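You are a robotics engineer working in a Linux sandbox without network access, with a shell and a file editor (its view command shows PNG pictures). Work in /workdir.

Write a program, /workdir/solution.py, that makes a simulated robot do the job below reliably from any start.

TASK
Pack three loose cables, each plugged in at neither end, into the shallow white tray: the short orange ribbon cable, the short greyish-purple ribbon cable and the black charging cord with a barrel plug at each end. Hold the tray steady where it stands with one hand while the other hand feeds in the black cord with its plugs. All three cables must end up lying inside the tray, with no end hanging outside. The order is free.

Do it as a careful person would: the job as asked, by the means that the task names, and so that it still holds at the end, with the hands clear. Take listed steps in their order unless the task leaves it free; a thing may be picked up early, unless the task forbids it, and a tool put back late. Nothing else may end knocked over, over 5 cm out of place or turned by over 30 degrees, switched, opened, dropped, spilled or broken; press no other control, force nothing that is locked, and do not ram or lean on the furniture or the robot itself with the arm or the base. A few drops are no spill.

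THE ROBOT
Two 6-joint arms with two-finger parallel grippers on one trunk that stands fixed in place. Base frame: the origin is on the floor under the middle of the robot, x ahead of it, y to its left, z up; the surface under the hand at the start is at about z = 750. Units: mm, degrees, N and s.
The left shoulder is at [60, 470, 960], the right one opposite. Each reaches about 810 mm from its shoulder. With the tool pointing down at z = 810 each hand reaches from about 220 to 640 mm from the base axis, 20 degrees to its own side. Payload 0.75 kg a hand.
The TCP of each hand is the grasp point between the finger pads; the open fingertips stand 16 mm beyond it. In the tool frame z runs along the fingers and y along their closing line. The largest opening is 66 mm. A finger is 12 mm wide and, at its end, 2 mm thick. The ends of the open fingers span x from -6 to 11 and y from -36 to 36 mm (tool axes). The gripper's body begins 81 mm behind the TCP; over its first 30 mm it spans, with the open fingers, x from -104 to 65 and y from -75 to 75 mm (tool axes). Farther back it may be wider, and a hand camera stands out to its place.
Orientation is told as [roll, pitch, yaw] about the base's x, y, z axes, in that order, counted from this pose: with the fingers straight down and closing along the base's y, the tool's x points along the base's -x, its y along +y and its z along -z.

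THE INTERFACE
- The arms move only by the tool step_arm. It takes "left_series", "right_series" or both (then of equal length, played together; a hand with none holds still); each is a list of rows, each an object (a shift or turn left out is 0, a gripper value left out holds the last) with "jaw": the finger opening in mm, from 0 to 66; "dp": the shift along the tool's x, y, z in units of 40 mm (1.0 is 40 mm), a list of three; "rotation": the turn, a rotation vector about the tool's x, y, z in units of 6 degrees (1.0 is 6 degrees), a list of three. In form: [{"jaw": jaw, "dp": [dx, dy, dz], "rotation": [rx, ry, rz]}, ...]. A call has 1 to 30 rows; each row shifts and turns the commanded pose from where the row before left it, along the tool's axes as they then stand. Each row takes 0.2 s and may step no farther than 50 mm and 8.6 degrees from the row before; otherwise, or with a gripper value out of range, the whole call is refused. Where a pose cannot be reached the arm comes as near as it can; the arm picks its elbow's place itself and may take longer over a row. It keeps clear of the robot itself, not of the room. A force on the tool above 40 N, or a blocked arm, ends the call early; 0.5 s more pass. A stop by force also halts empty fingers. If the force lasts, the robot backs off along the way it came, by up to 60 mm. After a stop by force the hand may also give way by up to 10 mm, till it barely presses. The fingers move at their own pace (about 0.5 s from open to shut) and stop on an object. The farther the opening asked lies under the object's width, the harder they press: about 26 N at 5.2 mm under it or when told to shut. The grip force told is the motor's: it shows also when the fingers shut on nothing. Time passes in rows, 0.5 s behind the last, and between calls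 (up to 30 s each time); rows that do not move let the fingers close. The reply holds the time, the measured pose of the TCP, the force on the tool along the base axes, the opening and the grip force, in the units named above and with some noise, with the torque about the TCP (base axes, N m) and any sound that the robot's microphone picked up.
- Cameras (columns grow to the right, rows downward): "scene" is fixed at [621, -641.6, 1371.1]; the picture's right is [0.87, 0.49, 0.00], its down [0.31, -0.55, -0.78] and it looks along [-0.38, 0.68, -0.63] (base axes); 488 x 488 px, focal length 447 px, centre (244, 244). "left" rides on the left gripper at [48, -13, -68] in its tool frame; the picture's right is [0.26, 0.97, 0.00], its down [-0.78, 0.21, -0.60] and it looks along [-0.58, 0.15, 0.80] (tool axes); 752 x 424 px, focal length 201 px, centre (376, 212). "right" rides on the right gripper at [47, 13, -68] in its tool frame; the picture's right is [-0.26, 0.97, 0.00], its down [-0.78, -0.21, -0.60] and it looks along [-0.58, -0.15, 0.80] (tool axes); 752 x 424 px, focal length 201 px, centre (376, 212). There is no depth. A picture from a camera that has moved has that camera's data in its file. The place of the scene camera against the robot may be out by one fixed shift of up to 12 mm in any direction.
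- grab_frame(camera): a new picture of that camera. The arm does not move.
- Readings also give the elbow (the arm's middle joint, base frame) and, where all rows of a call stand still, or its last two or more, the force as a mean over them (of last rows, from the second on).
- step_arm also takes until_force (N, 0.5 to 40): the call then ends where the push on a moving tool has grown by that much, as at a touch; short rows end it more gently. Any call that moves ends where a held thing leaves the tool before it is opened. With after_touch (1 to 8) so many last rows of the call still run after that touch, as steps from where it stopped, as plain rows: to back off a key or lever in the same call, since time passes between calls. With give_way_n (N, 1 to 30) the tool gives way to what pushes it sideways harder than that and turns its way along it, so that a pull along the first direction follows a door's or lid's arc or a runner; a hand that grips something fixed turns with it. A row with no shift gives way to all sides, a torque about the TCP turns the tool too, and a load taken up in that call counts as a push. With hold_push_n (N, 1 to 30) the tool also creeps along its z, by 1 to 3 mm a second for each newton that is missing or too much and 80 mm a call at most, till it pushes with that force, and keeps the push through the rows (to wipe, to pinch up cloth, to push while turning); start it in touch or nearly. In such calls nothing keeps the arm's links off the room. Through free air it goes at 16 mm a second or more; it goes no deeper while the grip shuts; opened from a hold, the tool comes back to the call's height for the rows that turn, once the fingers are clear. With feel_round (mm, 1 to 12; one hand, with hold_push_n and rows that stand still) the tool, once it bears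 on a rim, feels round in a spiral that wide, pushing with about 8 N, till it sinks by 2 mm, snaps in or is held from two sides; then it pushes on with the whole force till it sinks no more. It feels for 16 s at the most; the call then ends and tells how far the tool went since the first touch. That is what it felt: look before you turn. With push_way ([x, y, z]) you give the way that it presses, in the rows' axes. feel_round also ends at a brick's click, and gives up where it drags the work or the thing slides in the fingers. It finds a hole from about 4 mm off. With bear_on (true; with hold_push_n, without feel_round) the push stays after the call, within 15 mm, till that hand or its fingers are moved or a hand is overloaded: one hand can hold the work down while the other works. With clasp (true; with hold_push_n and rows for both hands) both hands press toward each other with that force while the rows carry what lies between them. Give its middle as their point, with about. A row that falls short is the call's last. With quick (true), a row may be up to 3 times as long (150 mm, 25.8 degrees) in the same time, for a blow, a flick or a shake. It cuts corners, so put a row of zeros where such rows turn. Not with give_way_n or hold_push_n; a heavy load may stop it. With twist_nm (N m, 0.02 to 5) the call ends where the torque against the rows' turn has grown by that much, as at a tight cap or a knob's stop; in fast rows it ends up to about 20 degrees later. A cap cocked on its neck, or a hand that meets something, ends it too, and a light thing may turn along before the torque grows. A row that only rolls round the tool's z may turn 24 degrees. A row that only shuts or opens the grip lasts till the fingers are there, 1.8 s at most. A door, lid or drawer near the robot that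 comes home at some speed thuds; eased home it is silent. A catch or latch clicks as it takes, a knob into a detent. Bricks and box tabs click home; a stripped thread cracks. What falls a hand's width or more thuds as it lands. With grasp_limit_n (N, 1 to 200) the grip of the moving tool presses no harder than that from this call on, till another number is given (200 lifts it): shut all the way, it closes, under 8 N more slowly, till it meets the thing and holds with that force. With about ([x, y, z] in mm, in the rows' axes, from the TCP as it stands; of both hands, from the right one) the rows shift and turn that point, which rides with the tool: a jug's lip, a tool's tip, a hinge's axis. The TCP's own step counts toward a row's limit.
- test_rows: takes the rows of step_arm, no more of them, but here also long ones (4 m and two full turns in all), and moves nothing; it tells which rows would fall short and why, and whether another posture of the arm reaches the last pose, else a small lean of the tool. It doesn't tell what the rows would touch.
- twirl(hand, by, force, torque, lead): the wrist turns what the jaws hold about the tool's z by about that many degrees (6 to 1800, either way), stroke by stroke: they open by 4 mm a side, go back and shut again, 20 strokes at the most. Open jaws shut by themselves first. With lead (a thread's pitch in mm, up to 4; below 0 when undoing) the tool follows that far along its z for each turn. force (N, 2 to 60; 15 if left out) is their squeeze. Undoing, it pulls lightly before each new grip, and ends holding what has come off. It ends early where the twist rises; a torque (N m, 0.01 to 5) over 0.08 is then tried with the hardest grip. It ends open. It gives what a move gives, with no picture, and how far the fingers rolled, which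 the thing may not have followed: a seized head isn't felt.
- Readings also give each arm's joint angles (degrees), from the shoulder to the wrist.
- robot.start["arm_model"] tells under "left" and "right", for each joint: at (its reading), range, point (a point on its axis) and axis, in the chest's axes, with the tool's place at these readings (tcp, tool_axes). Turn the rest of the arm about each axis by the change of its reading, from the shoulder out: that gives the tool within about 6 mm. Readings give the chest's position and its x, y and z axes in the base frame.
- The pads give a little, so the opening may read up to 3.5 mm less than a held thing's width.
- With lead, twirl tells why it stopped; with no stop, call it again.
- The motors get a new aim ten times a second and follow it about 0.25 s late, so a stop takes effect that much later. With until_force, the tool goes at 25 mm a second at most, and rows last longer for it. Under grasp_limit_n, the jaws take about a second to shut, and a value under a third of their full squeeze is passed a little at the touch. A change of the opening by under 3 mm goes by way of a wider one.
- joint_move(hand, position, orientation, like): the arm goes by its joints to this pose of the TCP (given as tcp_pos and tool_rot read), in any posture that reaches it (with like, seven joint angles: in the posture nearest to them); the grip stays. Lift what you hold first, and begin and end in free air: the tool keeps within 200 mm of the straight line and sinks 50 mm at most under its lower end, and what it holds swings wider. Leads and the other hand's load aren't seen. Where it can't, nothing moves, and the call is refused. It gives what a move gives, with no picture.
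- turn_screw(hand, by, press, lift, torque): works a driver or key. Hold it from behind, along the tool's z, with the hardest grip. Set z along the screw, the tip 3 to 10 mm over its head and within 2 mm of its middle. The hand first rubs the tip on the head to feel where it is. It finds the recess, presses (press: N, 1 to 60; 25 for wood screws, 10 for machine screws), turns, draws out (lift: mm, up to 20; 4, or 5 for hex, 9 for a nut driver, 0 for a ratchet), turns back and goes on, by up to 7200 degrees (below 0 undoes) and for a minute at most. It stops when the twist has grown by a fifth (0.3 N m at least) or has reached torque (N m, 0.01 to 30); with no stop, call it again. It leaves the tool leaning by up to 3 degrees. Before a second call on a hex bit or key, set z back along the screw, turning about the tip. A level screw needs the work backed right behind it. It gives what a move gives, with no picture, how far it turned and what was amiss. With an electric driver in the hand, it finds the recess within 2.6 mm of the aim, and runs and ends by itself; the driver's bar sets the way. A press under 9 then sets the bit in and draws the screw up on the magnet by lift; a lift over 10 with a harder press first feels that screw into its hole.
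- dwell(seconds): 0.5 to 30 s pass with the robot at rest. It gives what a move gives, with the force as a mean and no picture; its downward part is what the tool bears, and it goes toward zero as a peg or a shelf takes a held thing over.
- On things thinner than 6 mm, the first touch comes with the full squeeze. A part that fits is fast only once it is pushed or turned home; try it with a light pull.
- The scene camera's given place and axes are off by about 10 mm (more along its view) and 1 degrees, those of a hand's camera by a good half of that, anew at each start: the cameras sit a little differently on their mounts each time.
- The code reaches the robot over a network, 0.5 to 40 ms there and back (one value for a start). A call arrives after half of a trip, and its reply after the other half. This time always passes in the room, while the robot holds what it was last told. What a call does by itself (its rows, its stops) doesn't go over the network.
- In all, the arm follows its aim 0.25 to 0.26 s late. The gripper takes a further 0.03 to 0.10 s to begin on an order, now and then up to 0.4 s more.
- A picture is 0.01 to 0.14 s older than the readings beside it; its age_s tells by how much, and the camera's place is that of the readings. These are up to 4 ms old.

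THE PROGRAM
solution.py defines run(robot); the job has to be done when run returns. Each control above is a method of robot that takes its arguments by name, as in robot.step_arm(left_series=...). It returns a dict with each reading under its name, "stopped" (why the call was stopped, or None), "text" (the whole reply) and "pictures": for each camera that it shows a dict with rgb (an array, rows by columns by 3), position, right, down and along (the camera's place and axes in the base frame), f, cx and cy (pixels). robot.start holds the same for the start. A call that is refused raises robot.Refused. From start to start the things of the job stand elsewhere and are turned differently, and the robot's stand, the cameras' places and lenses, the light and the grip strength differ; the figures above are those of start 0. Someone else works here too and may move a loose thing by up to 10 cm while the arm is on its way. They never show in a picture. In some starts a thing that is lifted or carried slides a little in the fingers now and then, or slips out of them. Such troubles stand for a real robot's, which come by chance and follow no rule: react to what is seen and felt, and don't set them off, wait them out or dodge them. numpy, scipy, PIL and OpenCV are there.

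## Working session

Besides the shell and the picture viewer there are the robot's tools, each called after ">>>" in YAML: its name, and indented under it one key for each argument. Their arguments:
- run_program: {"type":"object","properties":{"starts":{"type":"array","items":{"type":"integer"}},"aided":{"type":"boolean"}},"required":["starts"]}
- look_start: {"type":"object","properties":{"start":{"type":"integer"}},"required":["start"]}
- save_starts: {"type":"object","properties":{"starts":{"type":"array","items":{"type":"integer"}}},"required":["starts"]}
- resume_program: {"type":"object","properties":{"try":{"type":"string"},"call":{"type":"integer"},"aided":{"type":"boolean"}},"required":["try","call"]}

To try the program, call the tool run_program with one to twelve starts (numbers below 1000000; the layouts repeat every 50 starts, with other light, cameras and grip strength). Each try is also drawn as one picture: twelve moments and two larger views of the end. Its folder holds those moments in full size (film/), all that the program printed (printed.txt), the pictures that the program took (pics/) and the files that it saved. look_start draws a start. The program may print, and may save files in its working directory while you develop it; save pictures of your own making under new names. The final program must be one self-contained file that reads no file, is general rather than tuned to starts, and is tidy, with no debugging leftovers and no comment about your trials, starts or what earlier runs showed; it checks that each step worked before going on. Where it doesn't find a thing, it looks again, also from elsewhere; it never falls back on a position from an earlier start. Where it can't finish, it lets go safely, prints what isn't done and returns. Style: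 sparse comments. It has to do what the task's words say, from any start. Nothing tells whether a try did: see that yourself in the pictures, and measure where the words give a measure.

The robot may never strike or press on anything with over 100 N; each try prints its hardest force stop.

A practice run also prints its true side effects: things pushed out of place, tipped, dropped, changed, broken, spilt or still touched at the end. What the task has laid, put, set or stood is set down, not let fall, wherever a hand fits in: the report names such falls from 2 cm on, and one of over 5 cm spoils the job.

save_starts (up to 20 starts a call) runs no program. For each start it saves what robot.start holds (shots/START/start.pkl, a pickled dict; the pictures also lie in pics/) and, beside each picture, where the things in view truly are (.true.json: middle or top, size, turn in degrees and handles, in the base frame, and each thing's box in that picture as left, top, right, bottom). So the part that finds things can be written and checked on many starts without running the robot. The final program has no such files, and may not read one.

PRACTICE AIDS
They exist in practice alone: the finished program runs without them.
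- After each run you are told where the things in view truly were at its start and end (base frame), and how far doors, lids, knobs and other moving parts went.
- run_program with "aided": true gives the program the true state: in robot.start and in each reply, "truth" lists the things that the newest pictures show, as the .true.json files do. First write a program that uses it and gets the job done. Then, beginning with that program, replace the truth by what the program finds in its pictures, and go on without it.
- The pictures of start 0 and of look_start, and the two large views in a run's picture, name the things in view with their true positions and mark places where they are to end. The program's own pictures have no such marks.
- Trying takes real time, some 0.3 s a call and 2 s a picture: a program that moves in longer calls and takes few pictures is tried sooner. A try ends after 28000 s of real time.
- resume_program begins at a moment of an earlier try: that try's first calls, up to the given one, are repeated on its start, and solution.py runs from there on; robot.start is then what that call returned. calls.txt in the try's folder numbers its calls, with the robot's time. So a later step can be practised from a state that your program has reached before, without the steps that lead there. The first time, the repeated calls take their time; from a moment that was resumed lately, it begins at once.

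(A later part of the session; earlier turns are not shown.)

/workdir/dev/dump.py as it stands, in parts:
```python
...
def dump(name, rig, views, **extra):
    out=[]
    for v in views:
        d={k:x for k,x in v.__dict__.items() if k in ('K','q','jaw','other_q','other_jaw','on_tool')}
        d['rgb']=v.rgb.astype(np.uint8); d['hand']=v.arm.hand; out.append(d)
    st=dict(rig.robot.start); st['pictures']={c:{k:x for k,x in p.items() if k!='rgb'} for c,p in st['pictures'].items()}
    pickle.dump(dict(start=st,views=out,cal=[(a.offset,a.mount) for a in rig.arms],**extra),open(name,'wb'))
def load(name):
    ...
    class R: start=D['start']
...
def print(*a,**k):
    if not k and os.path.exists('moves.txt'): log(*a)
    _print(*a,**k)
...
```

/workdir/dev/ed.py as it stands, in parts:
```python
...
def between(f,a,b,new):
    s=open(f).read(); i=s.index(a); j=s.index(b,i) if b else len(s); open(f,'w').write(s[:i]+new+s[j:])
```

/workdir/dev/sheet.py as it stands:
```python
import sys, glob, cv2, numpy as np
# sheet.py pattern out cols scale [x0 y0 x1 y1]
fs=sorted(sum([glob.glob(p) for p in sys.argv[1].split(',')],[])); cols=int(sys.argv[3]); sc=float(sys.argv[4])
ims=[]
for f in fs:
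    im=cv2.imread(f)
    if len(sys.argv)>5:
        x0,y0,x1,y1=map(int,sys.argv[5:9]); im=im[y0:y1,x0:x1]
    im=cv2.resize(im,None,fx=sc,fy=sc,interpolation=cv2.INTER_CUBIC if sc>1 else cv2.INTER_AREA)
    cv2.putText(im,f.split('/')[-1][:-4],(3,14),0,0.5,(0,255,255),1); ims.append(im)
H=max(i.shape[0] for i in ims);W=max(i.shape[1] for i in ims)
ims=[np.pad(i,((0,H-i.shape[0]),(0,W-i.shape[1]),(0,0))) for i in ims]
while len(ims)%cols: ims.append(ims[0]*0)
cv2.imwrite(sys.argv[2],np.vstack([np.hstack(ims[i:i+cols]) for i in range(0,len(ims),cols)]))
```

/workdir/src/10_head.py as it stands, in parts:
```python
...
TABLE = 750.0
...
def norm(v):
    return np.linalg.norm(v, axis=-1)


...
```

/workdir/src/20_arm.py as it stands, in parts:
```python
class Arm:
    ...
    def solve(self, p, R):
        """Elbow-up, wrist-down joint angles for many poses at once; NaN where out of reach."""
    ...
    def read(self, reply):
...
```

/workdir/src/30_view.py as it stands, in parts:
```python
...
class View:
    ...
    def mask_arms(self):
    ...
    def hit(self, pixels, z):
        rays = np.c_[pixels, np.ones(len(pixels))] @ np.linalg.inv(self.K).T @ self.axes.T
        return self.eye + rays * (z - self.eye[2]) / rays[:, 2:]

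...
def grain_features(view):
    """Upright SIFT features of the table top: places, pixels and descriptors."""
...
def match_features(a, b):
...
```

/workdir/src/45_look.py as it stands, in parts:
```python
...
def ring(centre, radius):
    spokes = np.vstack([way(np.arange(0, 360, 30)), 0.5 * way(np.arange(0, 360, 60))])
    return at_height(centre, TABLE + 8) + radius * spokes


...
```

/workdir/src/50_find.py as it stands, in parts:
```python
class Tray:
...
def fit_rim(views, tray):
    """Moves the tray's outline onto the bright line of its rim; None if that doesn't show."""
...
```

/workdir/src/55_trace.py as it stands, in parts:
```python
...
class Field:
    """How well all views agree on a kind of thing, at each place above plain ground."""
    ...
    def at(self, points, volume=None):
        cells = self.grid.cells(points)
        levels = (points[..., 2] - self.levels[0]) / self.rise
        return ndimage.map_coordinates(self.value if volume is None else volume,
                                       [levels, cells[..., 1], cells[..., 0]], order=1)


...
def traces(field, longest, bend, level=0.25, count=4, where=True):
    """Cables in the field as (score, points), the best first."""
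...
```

```bash
cd /workdir && sed -n 230,460p src/70_job.py; cat dev/dump.py
```

```text
        """Drags the cord round the tray to the left hand's side; the right hand brings it within reach first.

        The cord would take the tray along at the corner, so it goes on from there only while the tray is held.
        """
        cord, lanes = self.scene.cord, self.lanes()
        ends = (cord.points, cord.points[::-1])
        options = []
        for points in ends:
            for price, corners in [] if self.is_far(points[0]) else lanes[:12]:
                ahead = corners[:, 1] - points[0][1] > [-40, 40, 40, 40]
                route = corners[ahead & [True, True, self.scene.holding, self.scene.holding]]
                if len(route):
                    cost, marks = self.drag(points, route)
                    options.append((cost + price, marks))
        if not self.scene.holding:
            self.rig.park(self.right)
        carry = easiest(options, lambda marks: self.carry(self.left, marks), enough=9)
        if carry is None:
            self.unhold()
            entry = lanes[0][1][0]
            routes = [[np.array([x, min(entry[1] - 20, 0), TABLE + 10])] for x in (300, 350, 400)]
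            routes += [[corners[0], corners[0] * [1, 0, 1] + [0, 30, 0]] for _, corners in lanes[:3] if entry[1] < 0]
            options = [(cost + abs(route[-1][0] - entry[0]) / 200, marks) for points in ends for route in routes
                       if not self.is_far(route[-1]) for cost, marks in [self.drag(points, route)]]
            self.rig.park(self.left)
            carry = easiest(options, lambda marks: self.carry(self.right, marks))
        self.move(carry, cord, cord.points)
        return dragged(cord.points, carry.points)

    def hold(self, cable):
        """The right hand pinches a wall of the tray, or bears on its rim where that is out of reach."""
        rig, arm = self.rig, self.right
        rig.park(self.left)
        holds = best_holds(rig, self.scene.tray, cable, self.doubt)
        if not holds:
            raise Trouble('the right hand does not reach the tray')
        p, R, pinches = holds[0]
        rig.travel(arm, rig.joints(arm, p + 50 * unit(UP - R[:, 2]), R), jaw=22 if pinches else 0, wait=1)
        if not self.scene.is_unchanged(rig.snap(arm)):
            raise Trouble('the tray has been moved')
        self.misses.append(p)
        rig.slide(arm, p + 18 * UP)
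        rig.settle(arm)
        rig.slide(arm, p + (0 if pinches else 3) * UP, speed=5, free=False)
        if pinches:
            rig.sink(arm, p[2] + 1)
            rig.jaws(arm, 0, wait=4, grasp_limit_n=8)
            self.scene.holding = arm.width > 1
            rig.jaws(arm, 0, wait=0, grasp_limit_n=200)
        else:
            self.scene.holding = rig.descend(arm, p[2] - 8, 7) and arm.pose()[0][2] < p[2] + 6
        if not self.scene.holding:
            raise Trouble('the right hand has missed the rim')
        self.misses.pop()

    def unhold(self):
        if self.scene.holding:
            self.rig.let_go(self.right, JAW * (self.right.width > 0.8))
            self.scene.holding = False

    def wind_in(self, cable, tail, loose):
        """Rolls the tail, which begins with its free end, into a loop in the tray."""
        tray = self.scene.tray
        p, h = plug_of(tail)
        p = self.level_under(p)
        line = heading(tray.centre - tail[-1 if not loose else 0])
        headings = np.unwrap(heading(tail[:-3] - tail[3:])[::-1], period=360)
        curl = wrap(headings[0] - line) + headings[-1] - headings[0]
        slack = 170 if loose else run_length(tail)[-1] - norm(tail[-1] - tray.centre) + 30
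        wanted, radius = np.clip(np.degrees(slack / 28), 60, 400), np.clip(slack / 8, 12, 26)
        options = []
        for sense in (1, -1):
            for total in np.clip(wanted - sense * curl, 0, 325) * np.array([1, 0.88, 0.75, 0.6, 0.4]):
                for beyond in (70, 35, 0) if loose else (0,):
                    cost = abs(wanted - sense * curl - total) / 40 + loose * (70 - beyond) / 50
                    options.append((cost, sense, total, beyond))

        def make(sense, total, beyond):
            start = p + radius * way(h + sense * 90)
            marks = [(p, h), (at_height(p, CARRY), h)]
            if loose:
                start = tray.centre + beyond * way(line)
            for t in np.linspace(0, 1, 13):
                a = h + sense * total * t
                hub = start + (tray.centre - start) * min(1, t / 0.85)
                marks.append((at_height(hub + radius * way(a - sense * 90), CARRY - 12 * t ** 3), a))
            marks.append((at_height(marks[-1][0], RELEASE), marks[-1][1]))
            return self.carry(self.left, marks)
        self.move(easiest(options, make, enough=8), cable, tail)

    def tuck_in(self, stray):
        """Lifts a bight over the rim by its apex."""
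        tray, points = self.scene.tray, stray.points
        depth = tray.outside(points)
        headings, costs = pinch_spots(points, stray.sure, np.zeros((0, 3)))
        costs += (stray.excess[stray.first:stray.last + 1].max() - stray.excess) / 5
        costs += 4 * (self.scene.room_at(points) < 6) * (depth > 0)
        most = max(0, depth[stray.first:stray.last + 1].max())
        inset = np.maximum(tray.HALF - 30 - most / 2, 0)
        options = []
        for i in range(max(stray.first - 3, 1), min(stray.last + 4, len(points) - 1)):
            place = tray.world(np.clip(tray.local(points[i]), -inset, inset))
            for spin in (0,) if most < 30 else (-170, 170, -120, 120):
                options.append((costs[i] + self.doubt(points[i]) + (most >= 30) * (170 - abs(spin)) / 50,
                                i, spin, place))

        def make(i, spin, place):
            return self.lift(self.left, points[i], headings[i], at_height(place, RELEASE), spin, CARRY - 6)
        self.move(easiest(options, make), stray.cable, points)

    def feed(self, stray):
        tray, points = self.scene.tray, stray.points
        ends = [(tail, tray.outside(tail[0])) for tail, free in
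                ((points[:stray.last + 1], stray.first == 0), (points[stray.first:][::-1], stray.last == len(points) - 1))
                if free and len(tail) > 5]
        if len(ends) == 2 and len(points) * STRIDE > 330:
            self.wind_in(stray.cable, min(ends, key=lambda end: end[1])[0][:60], True)
        elif ends and max(end[1] for end in ends) > 10:
            self.wind_in(stray.cable, max(ends, key=lambda end: end[1])[0], False)
        else:
            self.tuck_in(stray)
        return True

    def next_stray(self, known=None):
        """Looks at the tray, and at these points of a cable outside it, for what is still to be brought in."""
        scene = self.scene
        near = [] if known is None else known[norm(known - scene.tray.centre) < 330]
        also = about(near, 15) if len(near) else np.zeros((0, 3))
        self.views = views = scene.see_tray(also)
        region = np.vstack([ring(scene.tray.centre, 130), also])
        ceiling = Tray.RIM + (8 if self.flattened < 3 else 99)
        for _ in range(3):
            stray = next(filter(None, (scene.stray(cable, views, region, ceiling) for cable in scene.cables)), None)
            if stray is None:
                return None
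            unsure = [end for end in unsure_ends(stray.points, views, region) if scene.tray.outside(end) > 20]
            if not unsure:
                break
            views += scene.look(ring(unsure[0], 70))
            region = np.vstack([region, ring(unsure[0], 120)])
        self.flattened += scene.tray.outside(stray.points[stray.first:stray.last + 1]).max() < -3
        return stray

    def pack_ribbon(self, ribbon):
        scene = self.scene
        for _ in range(8):
            if scene.is_in(ribbon):
                return
            if self.is_far(ribbon.points.mean(0)):
                tangled = self.is_tangled(ribbon)
                self.shift(self.hand_over, ribbon, ribbon)
                if tangled:
                    self.locate(scene.cord, scene.cord.points)
            elif self.is_tangled(ribbon):
                self.shift(self.untangle, scene.cord, ribbon)
                self.locate(ribbon, ribbon.points)
            else:
                self.shift(self.stow, ribbon, ribbon)
        if not scene.is_in(ribbon):
            raise Trouble('%s is not in the tray' % ribbon.name)

    def fetch_cord(self):
        """Brings the cord to the left hand's side; gives what is to be fed in."""
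        scene, cord = self.scene, self.scene.cord
        for _ in range(9):
            depth = scene.tray.outside(cord.points)
            if depth.min() < -3:
                return self.next_stray(cord.points)
            if cord.points[:, 1].min() > scene.tray.centre[1]:
                return Stray(cord, cord.points, cord.sure, depth, 0, len(depth) - 1)
            if cord.points[[0, -1], 1].max() > scene.tray.sides(-20, TABLE)[:, 1].max():
                self.hold_tray(cord.points)
            self.shift(self.fetch, cord)
        raise Trouble('the black cord could not be brought to the tray')

    def hold_tray(self, cable):
        """Holds the tray at a place clear of these points of a cable."""
        for attempt in range(6):
            if self.scene.holding:
                return
            if attempt:
                self.scene.see_tray()
            self.attempt(self.hold, cable)
        if not self.scene.holding:
            raise Trouble('the tray could not be held')

    def feed_cord(self, stray):
        """Brings in one stray after the other, till none is left or the left hand gets no further."""
        failures = 0
        for _ in range(12):
            failures = 0 if self.attempt(self.feed, stray) else failures + 1
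            run = stray.points[stray.first:stray.last + 1]
            stray = self.next_stray(run if failures or len(run) > 70 else None)
            if stray is None or failures > 2:
                return

    def missing(self):
        """The cables that the last look does not show in the tray."""
        scene = self.scene
        region = ring(scene.tray.centre, 60)
        shown = [scene.trace(c, self.views, region, level=0.25 if c is scene.cord else 0.16)[1] for c in scene.cables]
        return [c for c, seen in zip(scene.cables, shown) if not (seen and scene.is_in(c))]

    def work(self):
        """Does the job; gives the names of the cables that are not in the tray at the end."""
        scene, stray = self.scene, None
        scene.take_stock(survey(self.rig))
        for _ in range(4):
            if stray is None:
                for ribbon in (scene.purple, scene.orange):
                    self.attempt(self.pack_ribbon, ribbon)
                stray = self.attempt(self.fetch_cord)
            if stray is not None:
                self.hold_tray(stray.points[stray.first:stray.last + 1])
                self.attempt(self.feed_cord, stray)
            self.unhold()
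            stray = self.next_stray()
            undone = [stray.cable] if stray else self.missing()
            if not undone:
                break
            for cable in [] if stray else undone:
                self.attempt(self.locate, cable, cable.points)
        return [cable.name for cable in undone]


import pickle, time, re
CAP=1300
np.set_printoptions(precision=1, suppress=True, linewidth=200)
def dump(name, rig, views, **extra):
    out=[]
    for v in views:
        d={k:x for k,x in v.__dict__.items() if k in ('K','q','jaw','other_q','other_jaw','on_tool')}
        d['rgb']=v.rgb.astype(np.uint8); d['hand']=v.arm.hand; out.append(d)
    st=dict(rig.robot.start); st['pictures']={c:{k:x for k,x in p.items() if k!='rgb'} for c,p in st['pictures'].items()}
    pickle.dump(dict(start=st,views=out,cal=[(a.offset,a.mount) for a in rig.arms],**extra),open(name,'wb'))
def load(name):
    D=pickle.load(open(name,'rb'))
    class R: start=D['start']
    rig=Rig(R)
    for a,(o,m) in zip(rig.arms,D['cal']): a.offset,a.mount=o,m
    V=[]
    for d in D['views']:
        v=View.__new__(View); v.__dict__.update(d); v.rgb=v.rgb.astype(np.float32)
        v.arm=rig.left if d['hand']=='left' else rig.right; v.other=rig.other(v.arm)
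        v.place(v.arm.offset,v.arm.mount); v.mask_arms(); V.append(v)
    return rig,V,D
import os
def quick_start(robot):
    n=int(os.getcwd().split('start')[-1].split('_')[0]); f=f'/workdir/cal/{n}.pkl'
    rig=Rig(robot)
    if not os.path.exists(f): dump(f,rig,survey(rig))
    r2,V,D=load(f)
    for a,(o,m) in zip(rig.arms,D['cal']): a.offset,a.mount=o,m
    return n,rig,V[:16]
def mosaic(V,g,z=753):
    st=0;W=0
    for v in V:
        f=np.dstack([v.flatten(v.masked(v.rgb[...,k]),g,z) for k in range(3)])
        d=g.points(z)-v.eye; w=((-d[...,2]/norm(d))**6/norm(d)**2*np.isfinite(f[...,0]))**3
        st=st+np.nan_to_num(f)*w[...,None];W=W+w
    return np.ascontiguousarray((st/(W[...,None]+1e-40))[:,:,::-1].astype(np.uint8))
COUNT=[0]
def show(V,c,r,paths=(),tray=None,text='',marks=None,z=756):
    g=Grid(np.array(c[:2])-r,np.array(c[:2])+r,r/200); im=mosaic(V,g,z)
    def px(p): x,y=g.cells(p); return int(round(399-y)),int(round(399-x))
    im=np.ascontiguousarray(im[:400,:400].transpose(1,0,2)[::-1,::-1])
    if tray is not None:
        for p in tray.sides(-2.5,750): cv2.circle(im,px(p),0,(255,0,255),-1)
    for P,col in zip(paths,((0,255,0),(255,255,0),(0,0,255))):
        if P is None: continue
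        for p in P[::2]: cv2.circle(im,px(p),1,col,-1)
        for p in P[::10]: cv2.putText(im,'%d'%(p[2]-750),(px(p)[0]+5,px(p)[1]),0,0.4,(0,255,255),1)
    if marks is not None:
        for p,h in zip(*marks): cv2.arrowedLine(im,px(p),px(p+8*way(h)),(255,0,0),1,tipLength=0.3)
    cv2.putText(im,text,(3,392),0,0.45,(255,255,255),1)
    cv2.imwrite('m%02d.png'%COUNT[0],im); COUNT[0]+=1
_send=Rig.send
def _logged(self,rows,**o):
    ok=False
    try:
        _send(self,rows,**o); ok=True
    finally:
      with open('moves.txt','a') as f:
        for a in rows:
            p=a.pose()[0]; g=a.goal()[0]
            print(LAST.get('calls'),a.hand[0],len(rows[a]),'goal',g,'err',p-g,'F',a.force,'w',a.width,o or '','' if ok else 'STOP',file=f)
Rig.send=_logged
LAST={'calls':0,'clock':0}
class Counted:
    def __init__(s,r): s.r=r; s.start=r.start; s.Refused=r.Refused
    def __getattr__(s,k):
        def f(**a):
            LAST['calls']+=1; r=getattr(s.r,k)(**a); LAST['clock']=r.get('clock',LAST['clock'])
            odd=[l for l in r.get('text','').split('\n') if l.strip() and not re.match(r'(clock|left_|right_|chest|sound|\w+ joints allow)',l)]
            odd=[l for l in odd if not l.startswith("stops so far")]
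            if odd and k!='grab_frame' and not r.get('stopped'): log('TEXT',' | '.join(odd)[:300])
            if re.search(r'sound[^\n]*(thud|click|crack)',r.get('text','')): log('SOUND',re.search(r'sound[^\n]*',r['text']).group(0)[:200])
            if LAST['clock']>CAP and not LAST.get('capped'): LAST['capped']=1; log('CAP'); raise RuntimeError('dev cap')
            if 'truth' in r: LAST['truth']=r['truth']
            return r
        return f
import glob
def stage(job,name,stray=None):
    sc=job.scene
    st=dict(job.rig.robot.start); st['pictures']={c:{k:x for k,x in p.items() if k!='rgb'} for c,p in st['pictures'].items()}
    D=dict(start=st,arms=[a.__dict__ for a in job.rig.arms],tray=(*sc.tray.centre[:2],sc.tray.yaw),wood=sc.wood,holding=sc.holding,
        cables=[(c.points,c.sure) for c in sc.cables],clock=LAST['clock'],calls=LAST['calls'],name=name,
        stray=stray and (sc.cables.index(stray.cable),)+tuple(stray[1:]))
    pickle.dump(D,open('stage_%d_%s.pkl'%(LAST['calls'],name),'wb'))
def restore(job,D):
    sc=job.scene
    for a,d in zip(job.rig.arms,D['arms']): a.__dict__.update(d)
    sc.tray,sc.wood,sc.holding=Tray(*D['tray']),D['wood'],D['holding']
    for c,(p,s) in zip(sc.cables,D['cables']): c.points,c.sure=p,s
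    return D['stray'] and Stray(sc.cables[D['stray'][0]],*D['stray'][1:])
def hooks():
    _field=Scene.field
    def field(self,cable,views,region,step=1.5):
        LAST['V'],LAST['region']=views,region
        return _field(self,cable,views,region,step)
    Scene.field=field
    def pic(sc,P,text,close=False):
        R=LAST['region']; c=(R.min(0)+R.max(0))/2; r=(R.max(0)-R.min(0))[:2].max()/2+30
        if close and (P is None or norm(P-sc.tray.centre).max()<125): c,r=sc.tray.centre,125
        if len(LAST['V'])<16: dump('v%02d.pkl'%COUNT[0],sc.rig,LAST['V'],c=at_height(c,750),r=r,region=R,tray=(*sc.tray.centre[:2],sc.tray.yaw))
        show(LAST['V'],c,r,[P],sc.tray,'%d '%LAST['calls']+text)
    _trace=Scene.trace
    def trace(self,cable,views,region,step=1.5,share=1.0,level=0.25):
        P,w=_trace(self,cable,views,region,step,share,level)
        if not w: log('m%02d'%COUNT[0],'NOT WHOLE',cable.name[4:10],None if P is None else len(P)*4)
        if (step<2 and views is not LAST['job'].views) or not w: pic(self,P,'%s %s %s'%(cable.name[4:10],None if P is None else len(P)*4,w))
        return P,w
    Scene.trace=trace
    _next=Job.next_stray
    def nxt(self,*a):
        s=_next(self,*a)
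        t='no stray' if s is None else '%s %d..%d/%d e%.0f'%(s.cable.name[4:10],s.first,s.last,len(s.points),s.excess[s.first:s.last+1].max())
        log('m%02d'%COUNT[0],t,'tray',self.scene.tray.centre[:2],'%.0f'%self.scene.tray.yaw); pic(self.scene,None if s is None else s.points,t,True); return s
    Job.next_stray=nxt
    _grasp=Job.grasp
    def grasp(self,carry,cable,*a):
        if carry is not None: log(LAST['step'],cable.name[4:10],carry.arm.hand[0],'cost %.1f'%carry.cost,carry.points[0],carry.points[-1][:2],'yaw %.0f %+.0f'%(carry.yaws[0],carry.yaws[-1]-carry.yaws[0]),carry.leans[0],carry.leans[-1])
        _grasp(self,carry,cable,*a); log('   w',carry.arm.width,'z %.1f'%(carry.arm.pose()[0][2]-carry.pose(0)[0][2]))
    Job.grasp=grasp
    def wrapped(name):
        f=getattr(Job,name)
        def g(self,*a):
            LAST['step']=name
            if name in ('feed','hold','fetch','stow','untangle'): stage(self,name,a[0] if name=='feed' else None)
            r=f(self,*a)
            if name=='hold': log('hold',self.right.pose()[0],'w',self.right.width,'lean %.0f'%np.degrees(np.arccos(-self.right.pose()[1][2,2])))
            return r
        setattr(Job,name,g)
    for name in ('feed','hold','fetch','stow','untangle','wind_in','tuck_in','wipe_off','hand_over'): wrapped(name)
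_print=print
def log(*a):
    with open('log.txt','a') as f: _print(LAST['calls'],'%.0fs'%LAST['clock'],*a,file=f)
def print(*a,**k):
    if not k and os.path.exists('moves.txt'): log(*a)
    _print(*a,**k)
_survey=survey; _run=run; _Job=Job
def run(robot):
    global survey, Job
    hooks(); robot=Counted(robot); n=int(os.getcwd().split('start')[-1].split('_')[0]); clock=robot.start.get('clock',0)
    if clock>1:
        for f in sorted(glob.glob('/workdir/runs/*_start%d/stage_*.pkl'%n)+glob.glob('/workdir/runs/*_start%d_*/stage_*.pkl'%n))[::-1]:
            D=pickle.load(open(f,'rb'))
            if abs(D['clock']-clock)<0.35: break
        else: raise RuntimeError('no stage at %s'%clock)
        now=robot.start; robot.start=D['start']; job=Job(robot); stray=restore(job,D); LAST['calls']=D['calls']
        for a in job.rig.arms: a.read(now)
        survey=lambda rig: None; job.scene.take_stock=lambda V: None; LAST['job']=job
        if D['name']=='feed':
            job.feed_cord(stray); job.unhold(); job.next_stray(); print([c.name for c in job.missing()]); job.rig.park(job.left); return
    else:
        job=Job(robot); LAST['job']=job; f=f'/workdir/cal/{n}.pkl'
        def survey(rig):
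            if not os.path.exists(f):
                V=_survey(rig); dump(f,rig,V); return V
            r2,V,D=load(f)
            for a,(o,m) in zip(rig.arms,D['cal']): a.offset,a.mount=o,m
            return V[-16:]
    Job=lambda robot: job
    _run(robot)
```

```bash
cd /workdir && ls runs | tail -12 && ls runs/018_start13* | head -80 && cat runs/018_start13*/log.txt && awk '$1>=238 && $1<=256' runs/018_start13*/moves.txt; cat dev/lg.sh; cat dev/ed.py
```

```text
017_start10
017_start5
017_start6
017_start7
017_start8
017_start9
018_start11
018_start12
018_start13
018_start14
018_start17
018_start18
calls.txt
film
film.png
log.txt
m00.png
m01.png
m02.png
m03.png
m04.png
m05.png
m06.png
m07.png
m08.png
m09.png
m10.png
m11.png
m12.png
m13.png
m14.png
moves.txt
pics
printed.txt
solution.py
stage_113_hold.pkl
stage_123_fetch.pkl
stage_147_feed.pkl
stage_171_feed.pkl
stage_202_hold.pkl
stage_209_feed.pkl
stage_227_feed.pkl
stage_245_feed.pkl
stage_25_stow.pkl
stage_260_feed.pkl
stage_278_feed.pkl
stage_298_feed.pkl
stage_46_stow.pkl
stage_65_fetch.pkl
stage_90_fetch.pkl
v00.pkl
v01.pkl
v02.pkl
v03.pkl
v04.pkl
v05.pkl
v06.pkl
v07.pkl
v08.pkl
v09.pkl
v10.pkl
v11.pkl
v12.pkl
v13.pkl
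v14.pkl
26 69s stow purple l cost 0.0 [434.  387.8 750. ] [347.7 128.3] yaw 83 +0 [0. 0.] [0. 0.]
33 82s    w 0.8 z -0.6
46 110s stow orange l cost 0.3 [369.7   3.9 750. ] [303.4 153.8] yaw 66 -30 [0. 7.] [0. 0.]
53 125s    w 0.0 z 0.2
66 154s fetch black  r cost 0.4 [478.4 -98.7 750. ] [300.   0.] yaw 66 -95 [-7.  0.] [-7.  0.]
74 166s    w 5.7 z 0.9
92 209s fetch black  l cost 4.3 [312.7 -14.5 750. ] [225.6 222.3] yaw 340 -70 [0. 0.] [21.  0.]
98 219s    w 5.2 z -0.0
123 271s hold [360.6 102.7 772.7] w 0.1 lean 55
123 271s fetch black  l cost 5.6 [216.2 217.6 750. ] [270. 642.] yaw 113 -23 [21.  0.] [7. 0.]
130 284s    w 5.4 z 3.7
147 318s wind_in black  l cost 15.4 [272.4 289.6 750. ] [369.4 152. ] yaw 100 -325 [7. 0.] [-21.   7.]
155 340s    w 5.3 z 1.0
171 377s m05 black  0..64/89 e189 tray [356.9 140.9] 8
171 377s wind_in black  l cost 1.1 [328.3 370.8 750. ] [333.3 130. ] yaw 115 +0 [0. 0.] [ 0. 21.]
178 400s    w 5.3 z -0.3
191 427s m06 no stray tray [356.6 140.9] 9
202 457s m07 black  0..22/24 e10 tray [354.8 134.7] 8
209 480s hold [284.6  99.8 768.9] w 2.0 lean 55
209 480s tuck_in black  l cost 1.0 [379.6 134.7 773.7] [379.6 134.7] yaw -34 +0 [14.  0.] [7. 7.]
215 489s    w 1.6 z -1.4
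227 511s m08 black  0..18/68 e3 tray [354.3 135.5] 9
227 511s tuck_in black  l cost 1.1 [366.5 144.  770.5] [366.5 144. ] yaw -33 +0 [14.  0.] [7. 7.]
233 527s    w 1.7 z -1.3
245 549s m09 black  48..68/93 e13 tray [354.2 135.8] 9
245 549s tuck_in black  l cost 9.6 [329.1 197.8 750. ] [336.1 153.2] yaw 4 +0 [-7. 35.] [7. 7.]
250 563s Setback: stopped in row 3 (left hand): the force on the tool passed its limit at 40 N (the readings are from after the stop); the commanded pose is now the measured one
260 580s m10 black  0..14/65 e13 tray [353.8 136. ] 9
260 580s tuck_in black  l cost 10.7 [318.  196.3 750. ] [325.1 151.7] yaw 14 +0 [14. 42.] [14.  7.]
267 595s Setback: the fingers have missed their grip
278 613s m11 black  0..17/65 e0 tray [354.  135.5] 9
278 613s tuck_in black  l cost 2.0 [328.  170.7 770.5] [330.2 157. ] yaw 157 +0 [-7.  7.] [-7.  7.]
285 635s    w 1.7 z 0.2
298 666s m12 black  47..60/61 e10 tray [354.  135.6] 9
298 666s tuck_in black  l cost 2.4 [378.5 183.5 757.9] [381.9 161.6] yaw 118 +0 [ 14. -21.] [ 7. -7.]
304 682s    w 2.2 z -1.5
317 709s m13 no stray tray [353.9 135.6] 9
329 740s m14 no stray tray [353.7 135. ] 9
329 740s All three cables lie in the tray.
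238 l 14 goal [432.8 192.2 821.4] err [-0.9 -0.8  0.3] F [-20.2   7.3   2.7] w 0.0  
240 l 15 goal [339.9 162.8 870.6] err [ 0.2  1.1 -0.3] F [  8.9 -12.4  -2.3] w 0.0  
242 l 17 goal [344.3 232.  821.2] err [-0.8  1.1 -0.4] F [ 3.9 -2.   5.7] w 0.0  
244 l 21 goal [417.2 136.7 856. ] err [0.1 1.9 0.4] F [-17.5  14.2  -1.3] w 0.0  
246 l 13 goal [321.4 236.1 805. ] err [0.  0.5 0.5] F [10.6 -5.4 -7.9] w 16.9  
248 l 7 goal [327.5 205.8 762. ] err [ 0.3  1.9 -0.6] F [-8.4  7.   6.4] w 16.9  
249 l 5 goal [328.8 199.2 752.7] err [0.5 2.8 4.6] F [-18.6  19.7  28.2] w 16.8  
250 l 3 goal [330.7 200.9 757.7] err [0. 0. 0.] F [ 2.4 -2.  -0.8] w 16.9  STOP
251 l 5 goal [330.2 203.3 773.5] err [-2.3  2.4 -4.4] F [  9.1  -4.2 -10.3] w 16.9  
252 l 5 goal [326.6 220.  818. ] err [-1.1  0.9 -2.3] F [10.4 -7.8 -7.8] w 16.9  
253 l 9 goal [412.1 209.1 826.4] err [-2.1  0.9 -3.8] F [-16.1   3.4   2.1] w 0.0  
255 l 18 goal [328.6 170.5 866.4] err [-1.4  2.3 -3.1] F [ 2.1 -2.2  6.5] w 0.0  
#!/bin/bash
for d in "$@"; do echo "== $d"; grep -v "joints allow a turn" $d/log.txt | sed 's/  */ /g; s/\[ /[/g; s/\. / /g; s/\.\]/]/g' | awk '/^[0-9]+ [0-9]+s w /{printf " | w%s z%s", $4,$6; next}{printf "\n%s", substr($0,1,135)}' | head -${N:-60}; echo; done
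def sub(f,a,b):
    s=open(f).read(); assert s.count(a)==1,(f,a,s.count(a)); open(f,'w').write(s.replace(a,b))
def between(f,a,b,new):
    s=open(f).read(); i=s.index(a); j=s.index(b,i) if b else len(s); open(f,'w').write(s[:i]+new+s[j:])
```

```bash
cd /workdir && python3 dev/sheet.py 'runs/018_start13/m0[6-9].png,runs/018_start13/m1*.png' v/s.png 3 1.0; tail -30 runs/018_start13/printed.txt; ls runs/018_start13/film
```

```text
Setback: stopped in row 3 (left hand): the force on the tool passed its limit at 40 N (the readings are from after the stop); the commanded pose is now the measured one
Setback: the fingers have missed their grip
All three cables lie in the tray.
00_0s.png
01_25s.png
02_75s.png
03_106s.png
04_141s.png
05_182s.png
06_231s.png
07_293s.png
08_372s.png
09_492s.png
10_613s.png
11_754s.png
```

View /workdir/v/s.png

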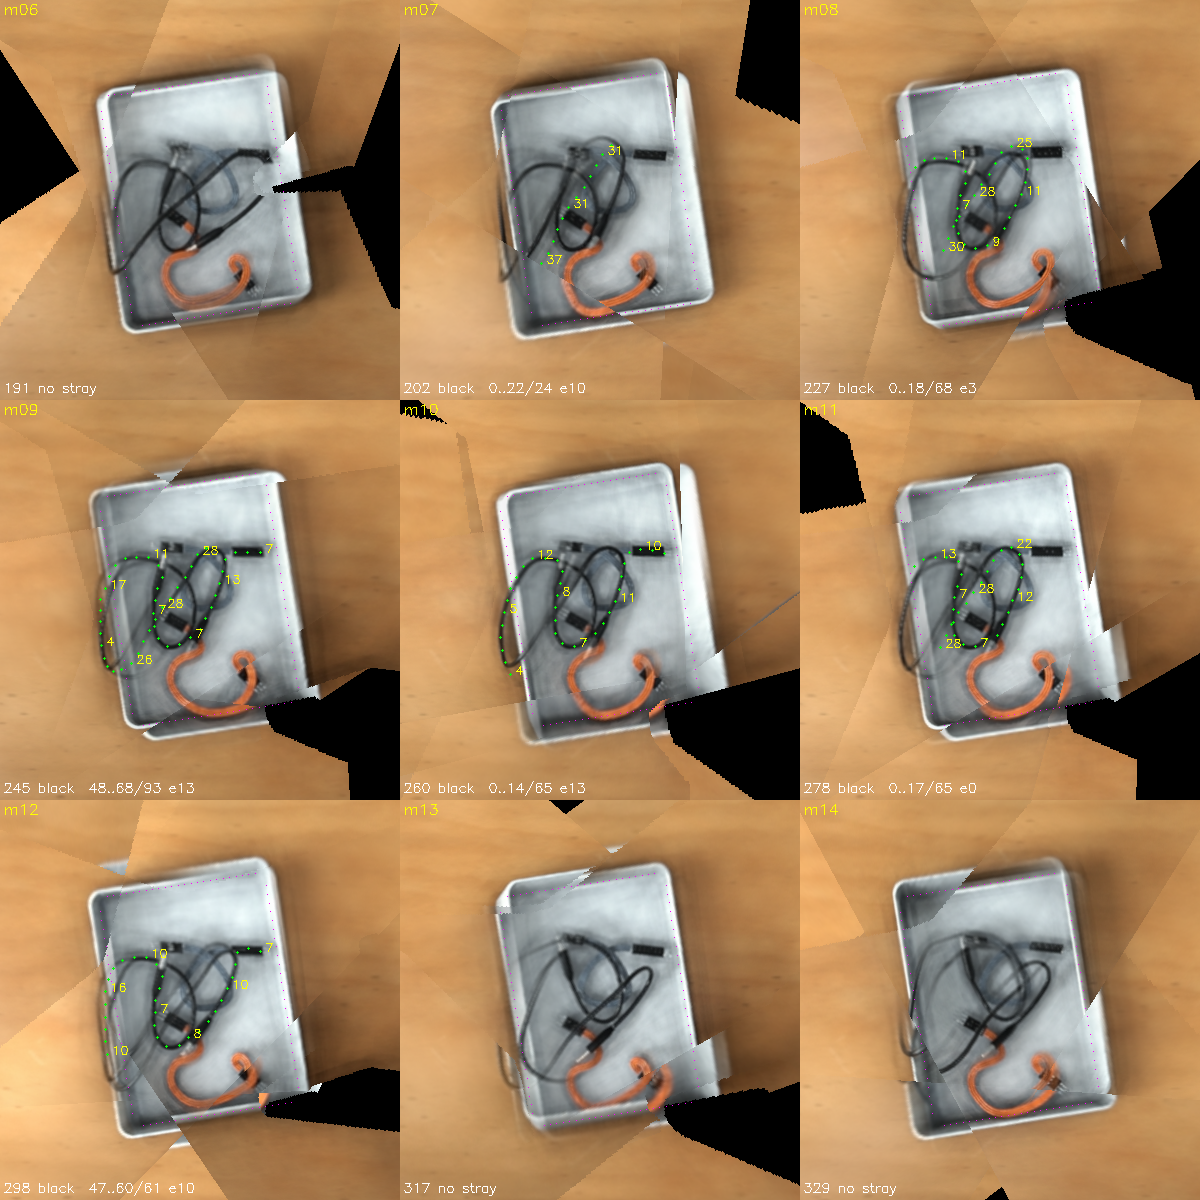

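View /workdir/runs/018_start13/film.png

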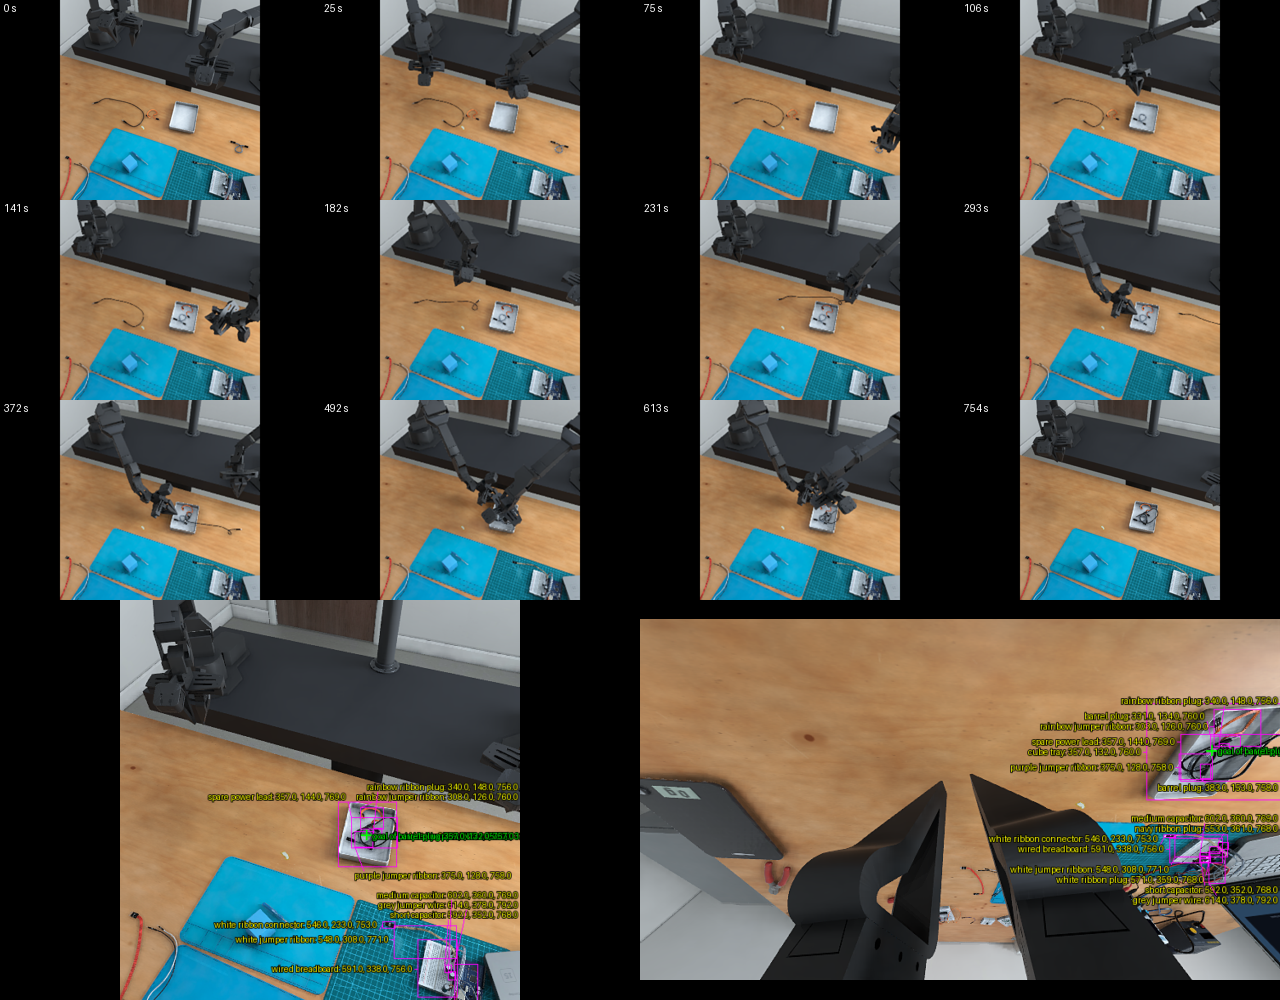

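```bash
cd /workdir && cat dev/t_ag.py; cat dev/t_out.py; cat dev/t_f.py; cat dev/mk.sh; cat dev/t_st.py
```

```text
import sys,glob
exec(''.join(open(f).read() for f in sorted(glob.glob('/workdir/src/*.py')))+open('/workdir/dev/dump.py').read())
for f in sys.argv[1:]:
    rig,V,D=load(f); tray=Tray(*D['tray']); out=[]
    for v in V:
        t=fit_rim([v],tray); out.append('  -  ' if t is None else str(np.r_[(t.centre-tray.centre)[:2],t.yaw-tray.yaw]))
    print(f[5:],*out)
    Fs=[grain_features(v) for v in V]; out=[]
    for i in range(len(V)):
        for j in range(i):
            m=match_features(Fs[i],Fs[j])
            if m is None: continue
            p,q=V[i].hit(m[0],750),V[j].hit(m[1],750); k=norm(p-tray.centre)<170
            if k.sum()>5: out.append('%d%d:%s'%(i,j,np.median((p-q)[k,:2],0)))
    print('     ',*out)
import sys,glob
exec(''.join(open(f).read() for f in sorted(glob.glob('/workdir/src/*.py')))+open('/workdir/dev/dump.py').read())
T=[]
for f in sys.argv[1:]:
    rig,V,D=load(f); tray=Tray(*D['tray']); R=ring(tray.centre,70)
    F=Field(V,darkness,R.min(0)-60,R.max(0)+60,tray)
    out=(F.value*(F.depth>-1)*(F.depth<35)); top=out.max(0)
    a=np.dstack([(F.value.max(0)*255).clip(0,255)]*3); a[np.abs(F.depth+1)<0.8]=(255,0,255)
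    a[top>0.5]=(0,0,255)
    m=mosaic(V,F.grid,768); im=np.hstack([x.astype(np.uint8).transpose(1,0,2)[::-1,::-1] for x in (m,a)]); im=cv2.resize(im,(600,300))
    cv2.putText(im,'%s n%d %d %d %.2f'%(f[5:],len(V),(top>0.5).sum(),(top>0.4).sum(),top.max()),(3,292),0,0.5,(0,255,255),1); T.append(im)
T+=[T[0]*0]*(-len(T)%3)
cv2.imwrite('v/s.png',np.vstack([np.hstack(T[i:i+3]) for i in range(0,len(T),3)]))
import sys,glob
exec(''.join(open(f).read() for f in sorted(glob.glob('/workdir/src/*.py')))+open('/workdir/dev/dump.py').read())
T=[]
for a in sys.argv[1:]:
    f,k=a.split(':'); rig,V,D=load(f); tray=Tray(*D['tray']); kind,L,b={'o':(orangeness,140,40),'p':(purpleness,140,40),'d':(darkness,430,32)}[k[0]]
    R=D['region']; t=time.time(); F=Field(V,kind,R.min(0)-60,R.max(0)+60,tray); t1=time.time(); lv=0.13 if len(k)>1 else 0.25; tr=traces(F,1.1*L,b,lv); tr=tr or [(0,R[:2])]; tr[0]=(tr[0][0],bridged(F,[p for s,p in tr if s>3] or [tr[0][1]],1.1*L,lv))
    print(a,len(V),[(float(round(s,1)),len(p)*4) for s,p in tr],'%.1f %.1f'%(t1-t,time.time()-t1))
    im=np.dstack([(F.value.max(0)*255).clip(0,255).astype(np.uint8)]*3); im=cv2.resize(im,None,fx=3,fy=3)
    for (s,p),col in zip(tr[:3],((0,255,0),(0,0,255),(255,100,0))):
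        for q in p: cv2.circle(im,tuple(int(x) for x in F.grid.cells(q)*3+1),1,col,-1)
    P=np.vstack([p for s,p in tr[:2]]) if tr else R; lo=np.maximum(F.grid.cells(P.min(0)-25)*3,0).astype(int); hi=(F.grid.cells(P.max(0)+25)*3).astype(int)
    im=im[lo[1]:hi[1],lo[0]:hi[0]].transpose(1,0,2)[::-1,::-1]; s=min(800/im.shape[1],400/im.shape[0]); im=cv2.resize(im,None,fx=s,fy=s)
    c=np.zeros((400,800,3),np.uint8); c[:im.shape[0],:im.shape[1]]=im; T.append(c)
T+=[T[0]*0]*(len(T)%2)
cv2.imwrite('v/s.png',np.vstack([np.hstack(T[i:i+2]) for i in range(0,len(T),2)]))
#!/bin/bash
cd /workdir; cat src/*.py dev/dump.py "$@" > solution.py; python -c "import solution"
exec(open("solution.py").read())
import sys,glob
os.makedirs('v/t',exist_ok=True)
files=sum([sorted(glob.glob(os.path.abspath(g))) for g in sys.argv[1].split(',')],[])
for f in glob.glob('v/t/*'): os.remove(f)
os.chdir('v/t')
for f in files:
    rig,V,D=load(f); sc=Scene(rig); sc.tray=Tray(*D['tray'])
    n=f.split('start')[-1].split('/')[0].split('_')[0]
    if LAST.get('n')!=n:
        V0=load(f'/workdir/cal/{n}.pkl')[1][-16:]; wood=plain(grounds(V0,sc.ground,sc.tray)[0],sc.ground)
        LAST['n']=n; LAST['w']=4*(ndimage.distance_transform_edt(wood) - ndimage.distance_transform_edt(~wood)) + 6
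    sc.wood=LAST['w']
    S=[sc.stray(c,V,D['region'],Tray.RIM+6) for c in sc.cables]
    txt=' '.join('-' if s is None else '%d..%d/%d e%.0f'%(s.first,s.last,len(s.points),s.excess[s.first:s.last+1].max()) for s in S)
    print(f[-24:],txt); show(V,D['c'],D['r'],[s and s.points for s in S],sc.tray,txt)
```

```bash
cd /workdir && cp -r src src_018 && python3 - <<'E'
exec(open('dev/ed.py').read())
between('src/30_view.py','def calibrate(views, arms):',None,'''def matches(views):
    for view in views:
        if not hasattr(view, 'features'):
            view.features = grain_features(view)
    pairs = [(a, b, match_features(a.features, b.features)) for i, a in enumerate(views) for b in views[:i]]
    return [pair for pair in pairs if pair[2] is not None]


def adjust(pairs, place, spread, rounds):
    """Finds the values for place under which matched features meet on the table; returns the misfit."""
    def misfit(x):
        place(x * spread)
        errors = []
        for a, b, (u, v) in pairs:
            p, q = a.hit(u, TABLE), b.hit(v, TABLE)
            errors.append((p - q)[:, :2] * (500 / (norm(p - a.eye) + norm(q - b.eye)))[:, None])
        return np.vstack(errors).ravel()

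    x, units = np.zeros(len(spread)), np.eye(len(spread))
    for _ in range(rounds):
        r = misfit(x)
        J = np.array([(misfit(x + 1e-3 * e) - r) / 1e-3 for e in units]).T
        w = 0.1 / (1 + (r / max(0.7, 2 * np.median(np.abs(r)))) ** 2)
        x = x - np.linalg.solve(J.T @ (J * w[:, None]) + units, J.T @ (r * w) + x)
    return np.median(norm(misfit(x).reshape(-1, 2)))


def calibrate(views, arms):
    """Fits joint offsets and camera mounts so that all views agree on the table; returns the misfit."""
    def place(x):
        for arm, (offset, mount) in zip(arms, x.reshape(2, 2, 6)):
            arm.offset, arm.mount = offset, mount
        for view in views:
            view.place(view.arm.offset, view.arm.mount)

    pairs = matches(views)
    if any(sum(arm in (a.arm, b.arm) for a, b, _ in pairs) < 12 for arm in arms):
        return np.inf
    spread = np.r_[np.radians([0.8, 0.4, 0.4, 3, 1.5, 2.5]), 5, 5, 5, np.radians([0.5] * 3)]
    error = adjust(pairs, place, np.tile(spread, 2), 8)
    for view in views:
        view.mask_arms()
    return error


def align(views):
    """Takes up the play of the joints, so that these views agree on the table."""
    def place(x):
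        for view, play in zip(views, x.reshape(-1, 6)):
            view.place(view.arm.offset + play, view.arm.mount)

    pairs = matches(views)
    if pairs:
        adjust(pairs, place, np.tile(np.radians([0.1, 0.15, 0.15, 0.3, 0.3, 0.3]), len(views)), 4)
''')
E
cat > dev/t_al.py <<'E'
import sys,glob
exec(''.join(open(f).read() for f in sorted(glob.glob('/workdir/src/*.py')))+open('/workdir/dev/dump.py').read())
T=[]
def mis(pairs):
    return np.median(np.concatenate([norm((a.hit(u,750)-b.hit(v,750))[:,:2]) for a,b,(u,v) in pairs])) if pairs else -1
for f in sys.argv[1:]:
    rig,V,D=load(f); tray=Tray(*D['tray']); R=ring(tray.centre,70); row=[]; txt=[]
    for k in (0,1):
        t0=time.time()
        if k:
            E=[v.eye.copy() for v in V]; align(V); tray=fit_rim(V,tray) or tray
        t1=time.time()
        P=matches(V)
        F=Field(V,darkness,R.min(0)-60,R.max(0)+60,tray)
        out=(F.value*(F.depth>-1)*(F.depth<35)); top=out.max(0)
        lv=F.value.argmax(0); val=F.value.max(0)
        a=cv2.applyColorMap((lv*255/17).clip(0,255).astype(np.uint8),cv2.COLORMAP_JET)*((val-0.2)/0.6).clip(0,1)[...,None]; a[np.abs(F.depth+1)<0.8]=(128,128,128)
        tr=traces(F,470,32); 
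        txt.append('mis %.2f np %d sc %.1f L %d m %.2f out %d'%(mis(P),len(P),tr[0][0],4*len(tr[0][1]),F.at(tr[0][1]).mean(),(top>0.5).sum()))
        row.append(a)
    print(f[5:],len(V),*txt,'dt %.1f'%(t1-t0),'eye %.1f'%max(norm(v.eye-e) for v,e in zip(V,E)),sep=' | ')
    im=np.hstack([x.astype(np.uint8).transpose(1,0,2)[::-1,::-1][20:-20,20:-20] for x in row]); im=cv2.resize(im,(600,300))
    cv2.putText(im,'%s n%d'%(f[5:],len(V)),(3,292),0,0.5,(0,255,255),1); T.append(im)
T+=[T[0]*0]*(-len(T)%3)
cv2.imwrite('v/s.png',np.vstack([np.hstack(T[i:i+3]) for i in range(0,len(T),3)]))
E
python3 dev/t_al.py runs/018_start13/v0[6-9].pkl runs/018_start13/v1*.pkl
```

```text
018_start13/v06.pkl | 4 | mis 1.67 np 4 sc 10.2 L 168 m 0.49 out 10 | mis 0.69 np 4 sc 8.8 L 124 m 0.53 out 6 | dt 0.5 | eye 0.5
018_start13/v07.pkl | 4 | mis 1.43 np 4 sc 13.4 L 228 m 0.48 out 4 | mis 0.67 np 4 sc 12.6 L 220 m 0.48 out 2 | dt 0.4 | eye 0.4
018_start13/v08.pkl | 4 | mis 1.72 np 4 sc 14.5 L 196 m 0.55 out 0 | mis 0.45 np 4 sc 11.5 L 168 m 0.52 out 0 | dt 0.3 | eye 0.7
018_start13/v09.pkl | 4 | mis 1.03 np 4 sc 15.5 L 256 m 0.49 out 20 | mis 0.65 np 4 sc 16.5 L 196 m 0.59 out 19 | dt 0.4 | eye 0.3
018_start13/v10.pkl | 4 | mis 1.15 np 2 sc 17.5 L 300 m 0.48 out 26 | mis 0.43 np 2 sc 13.9 L 328 m 0.42 out 23 | dt 0.5 | eye 0.3
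018_start13/v11.pkl | 4 | mis 1.18 np 5 sc 15.5 L 192 m 0.57 out 6 | mis 0.54 np 5 sc 14.2 L 192 m 0.55 out 13 | dt 0.6 | eye 0.3
018_start13/v12.pkl | 4 | mis 0.73 np 3 sc 18.7 L 240 m 0.56 out 12 | mis 0.50 np 3 sc 15.7 L 196 m 0.57 out 11 | dt 0.5 | eye 0.2
018_start13/v13.pkl | 4 | mis 1.10 np 3 sc 21.6 L 348 m 0.50 out 1 | mis 0.60 np 3 sc 17.4 L 336 m 0.46 out 1 | dt 0.4 | eye 0.2
018_start13/v14.pkl | 4 | mis 1.64 np 5 sc 19.0 L 280 m 0.52 out 5 | mis 0.79 np 5 sc 16.0 L 200 m 0.57 out 5 | dt 0.6 | eye 0.5
```

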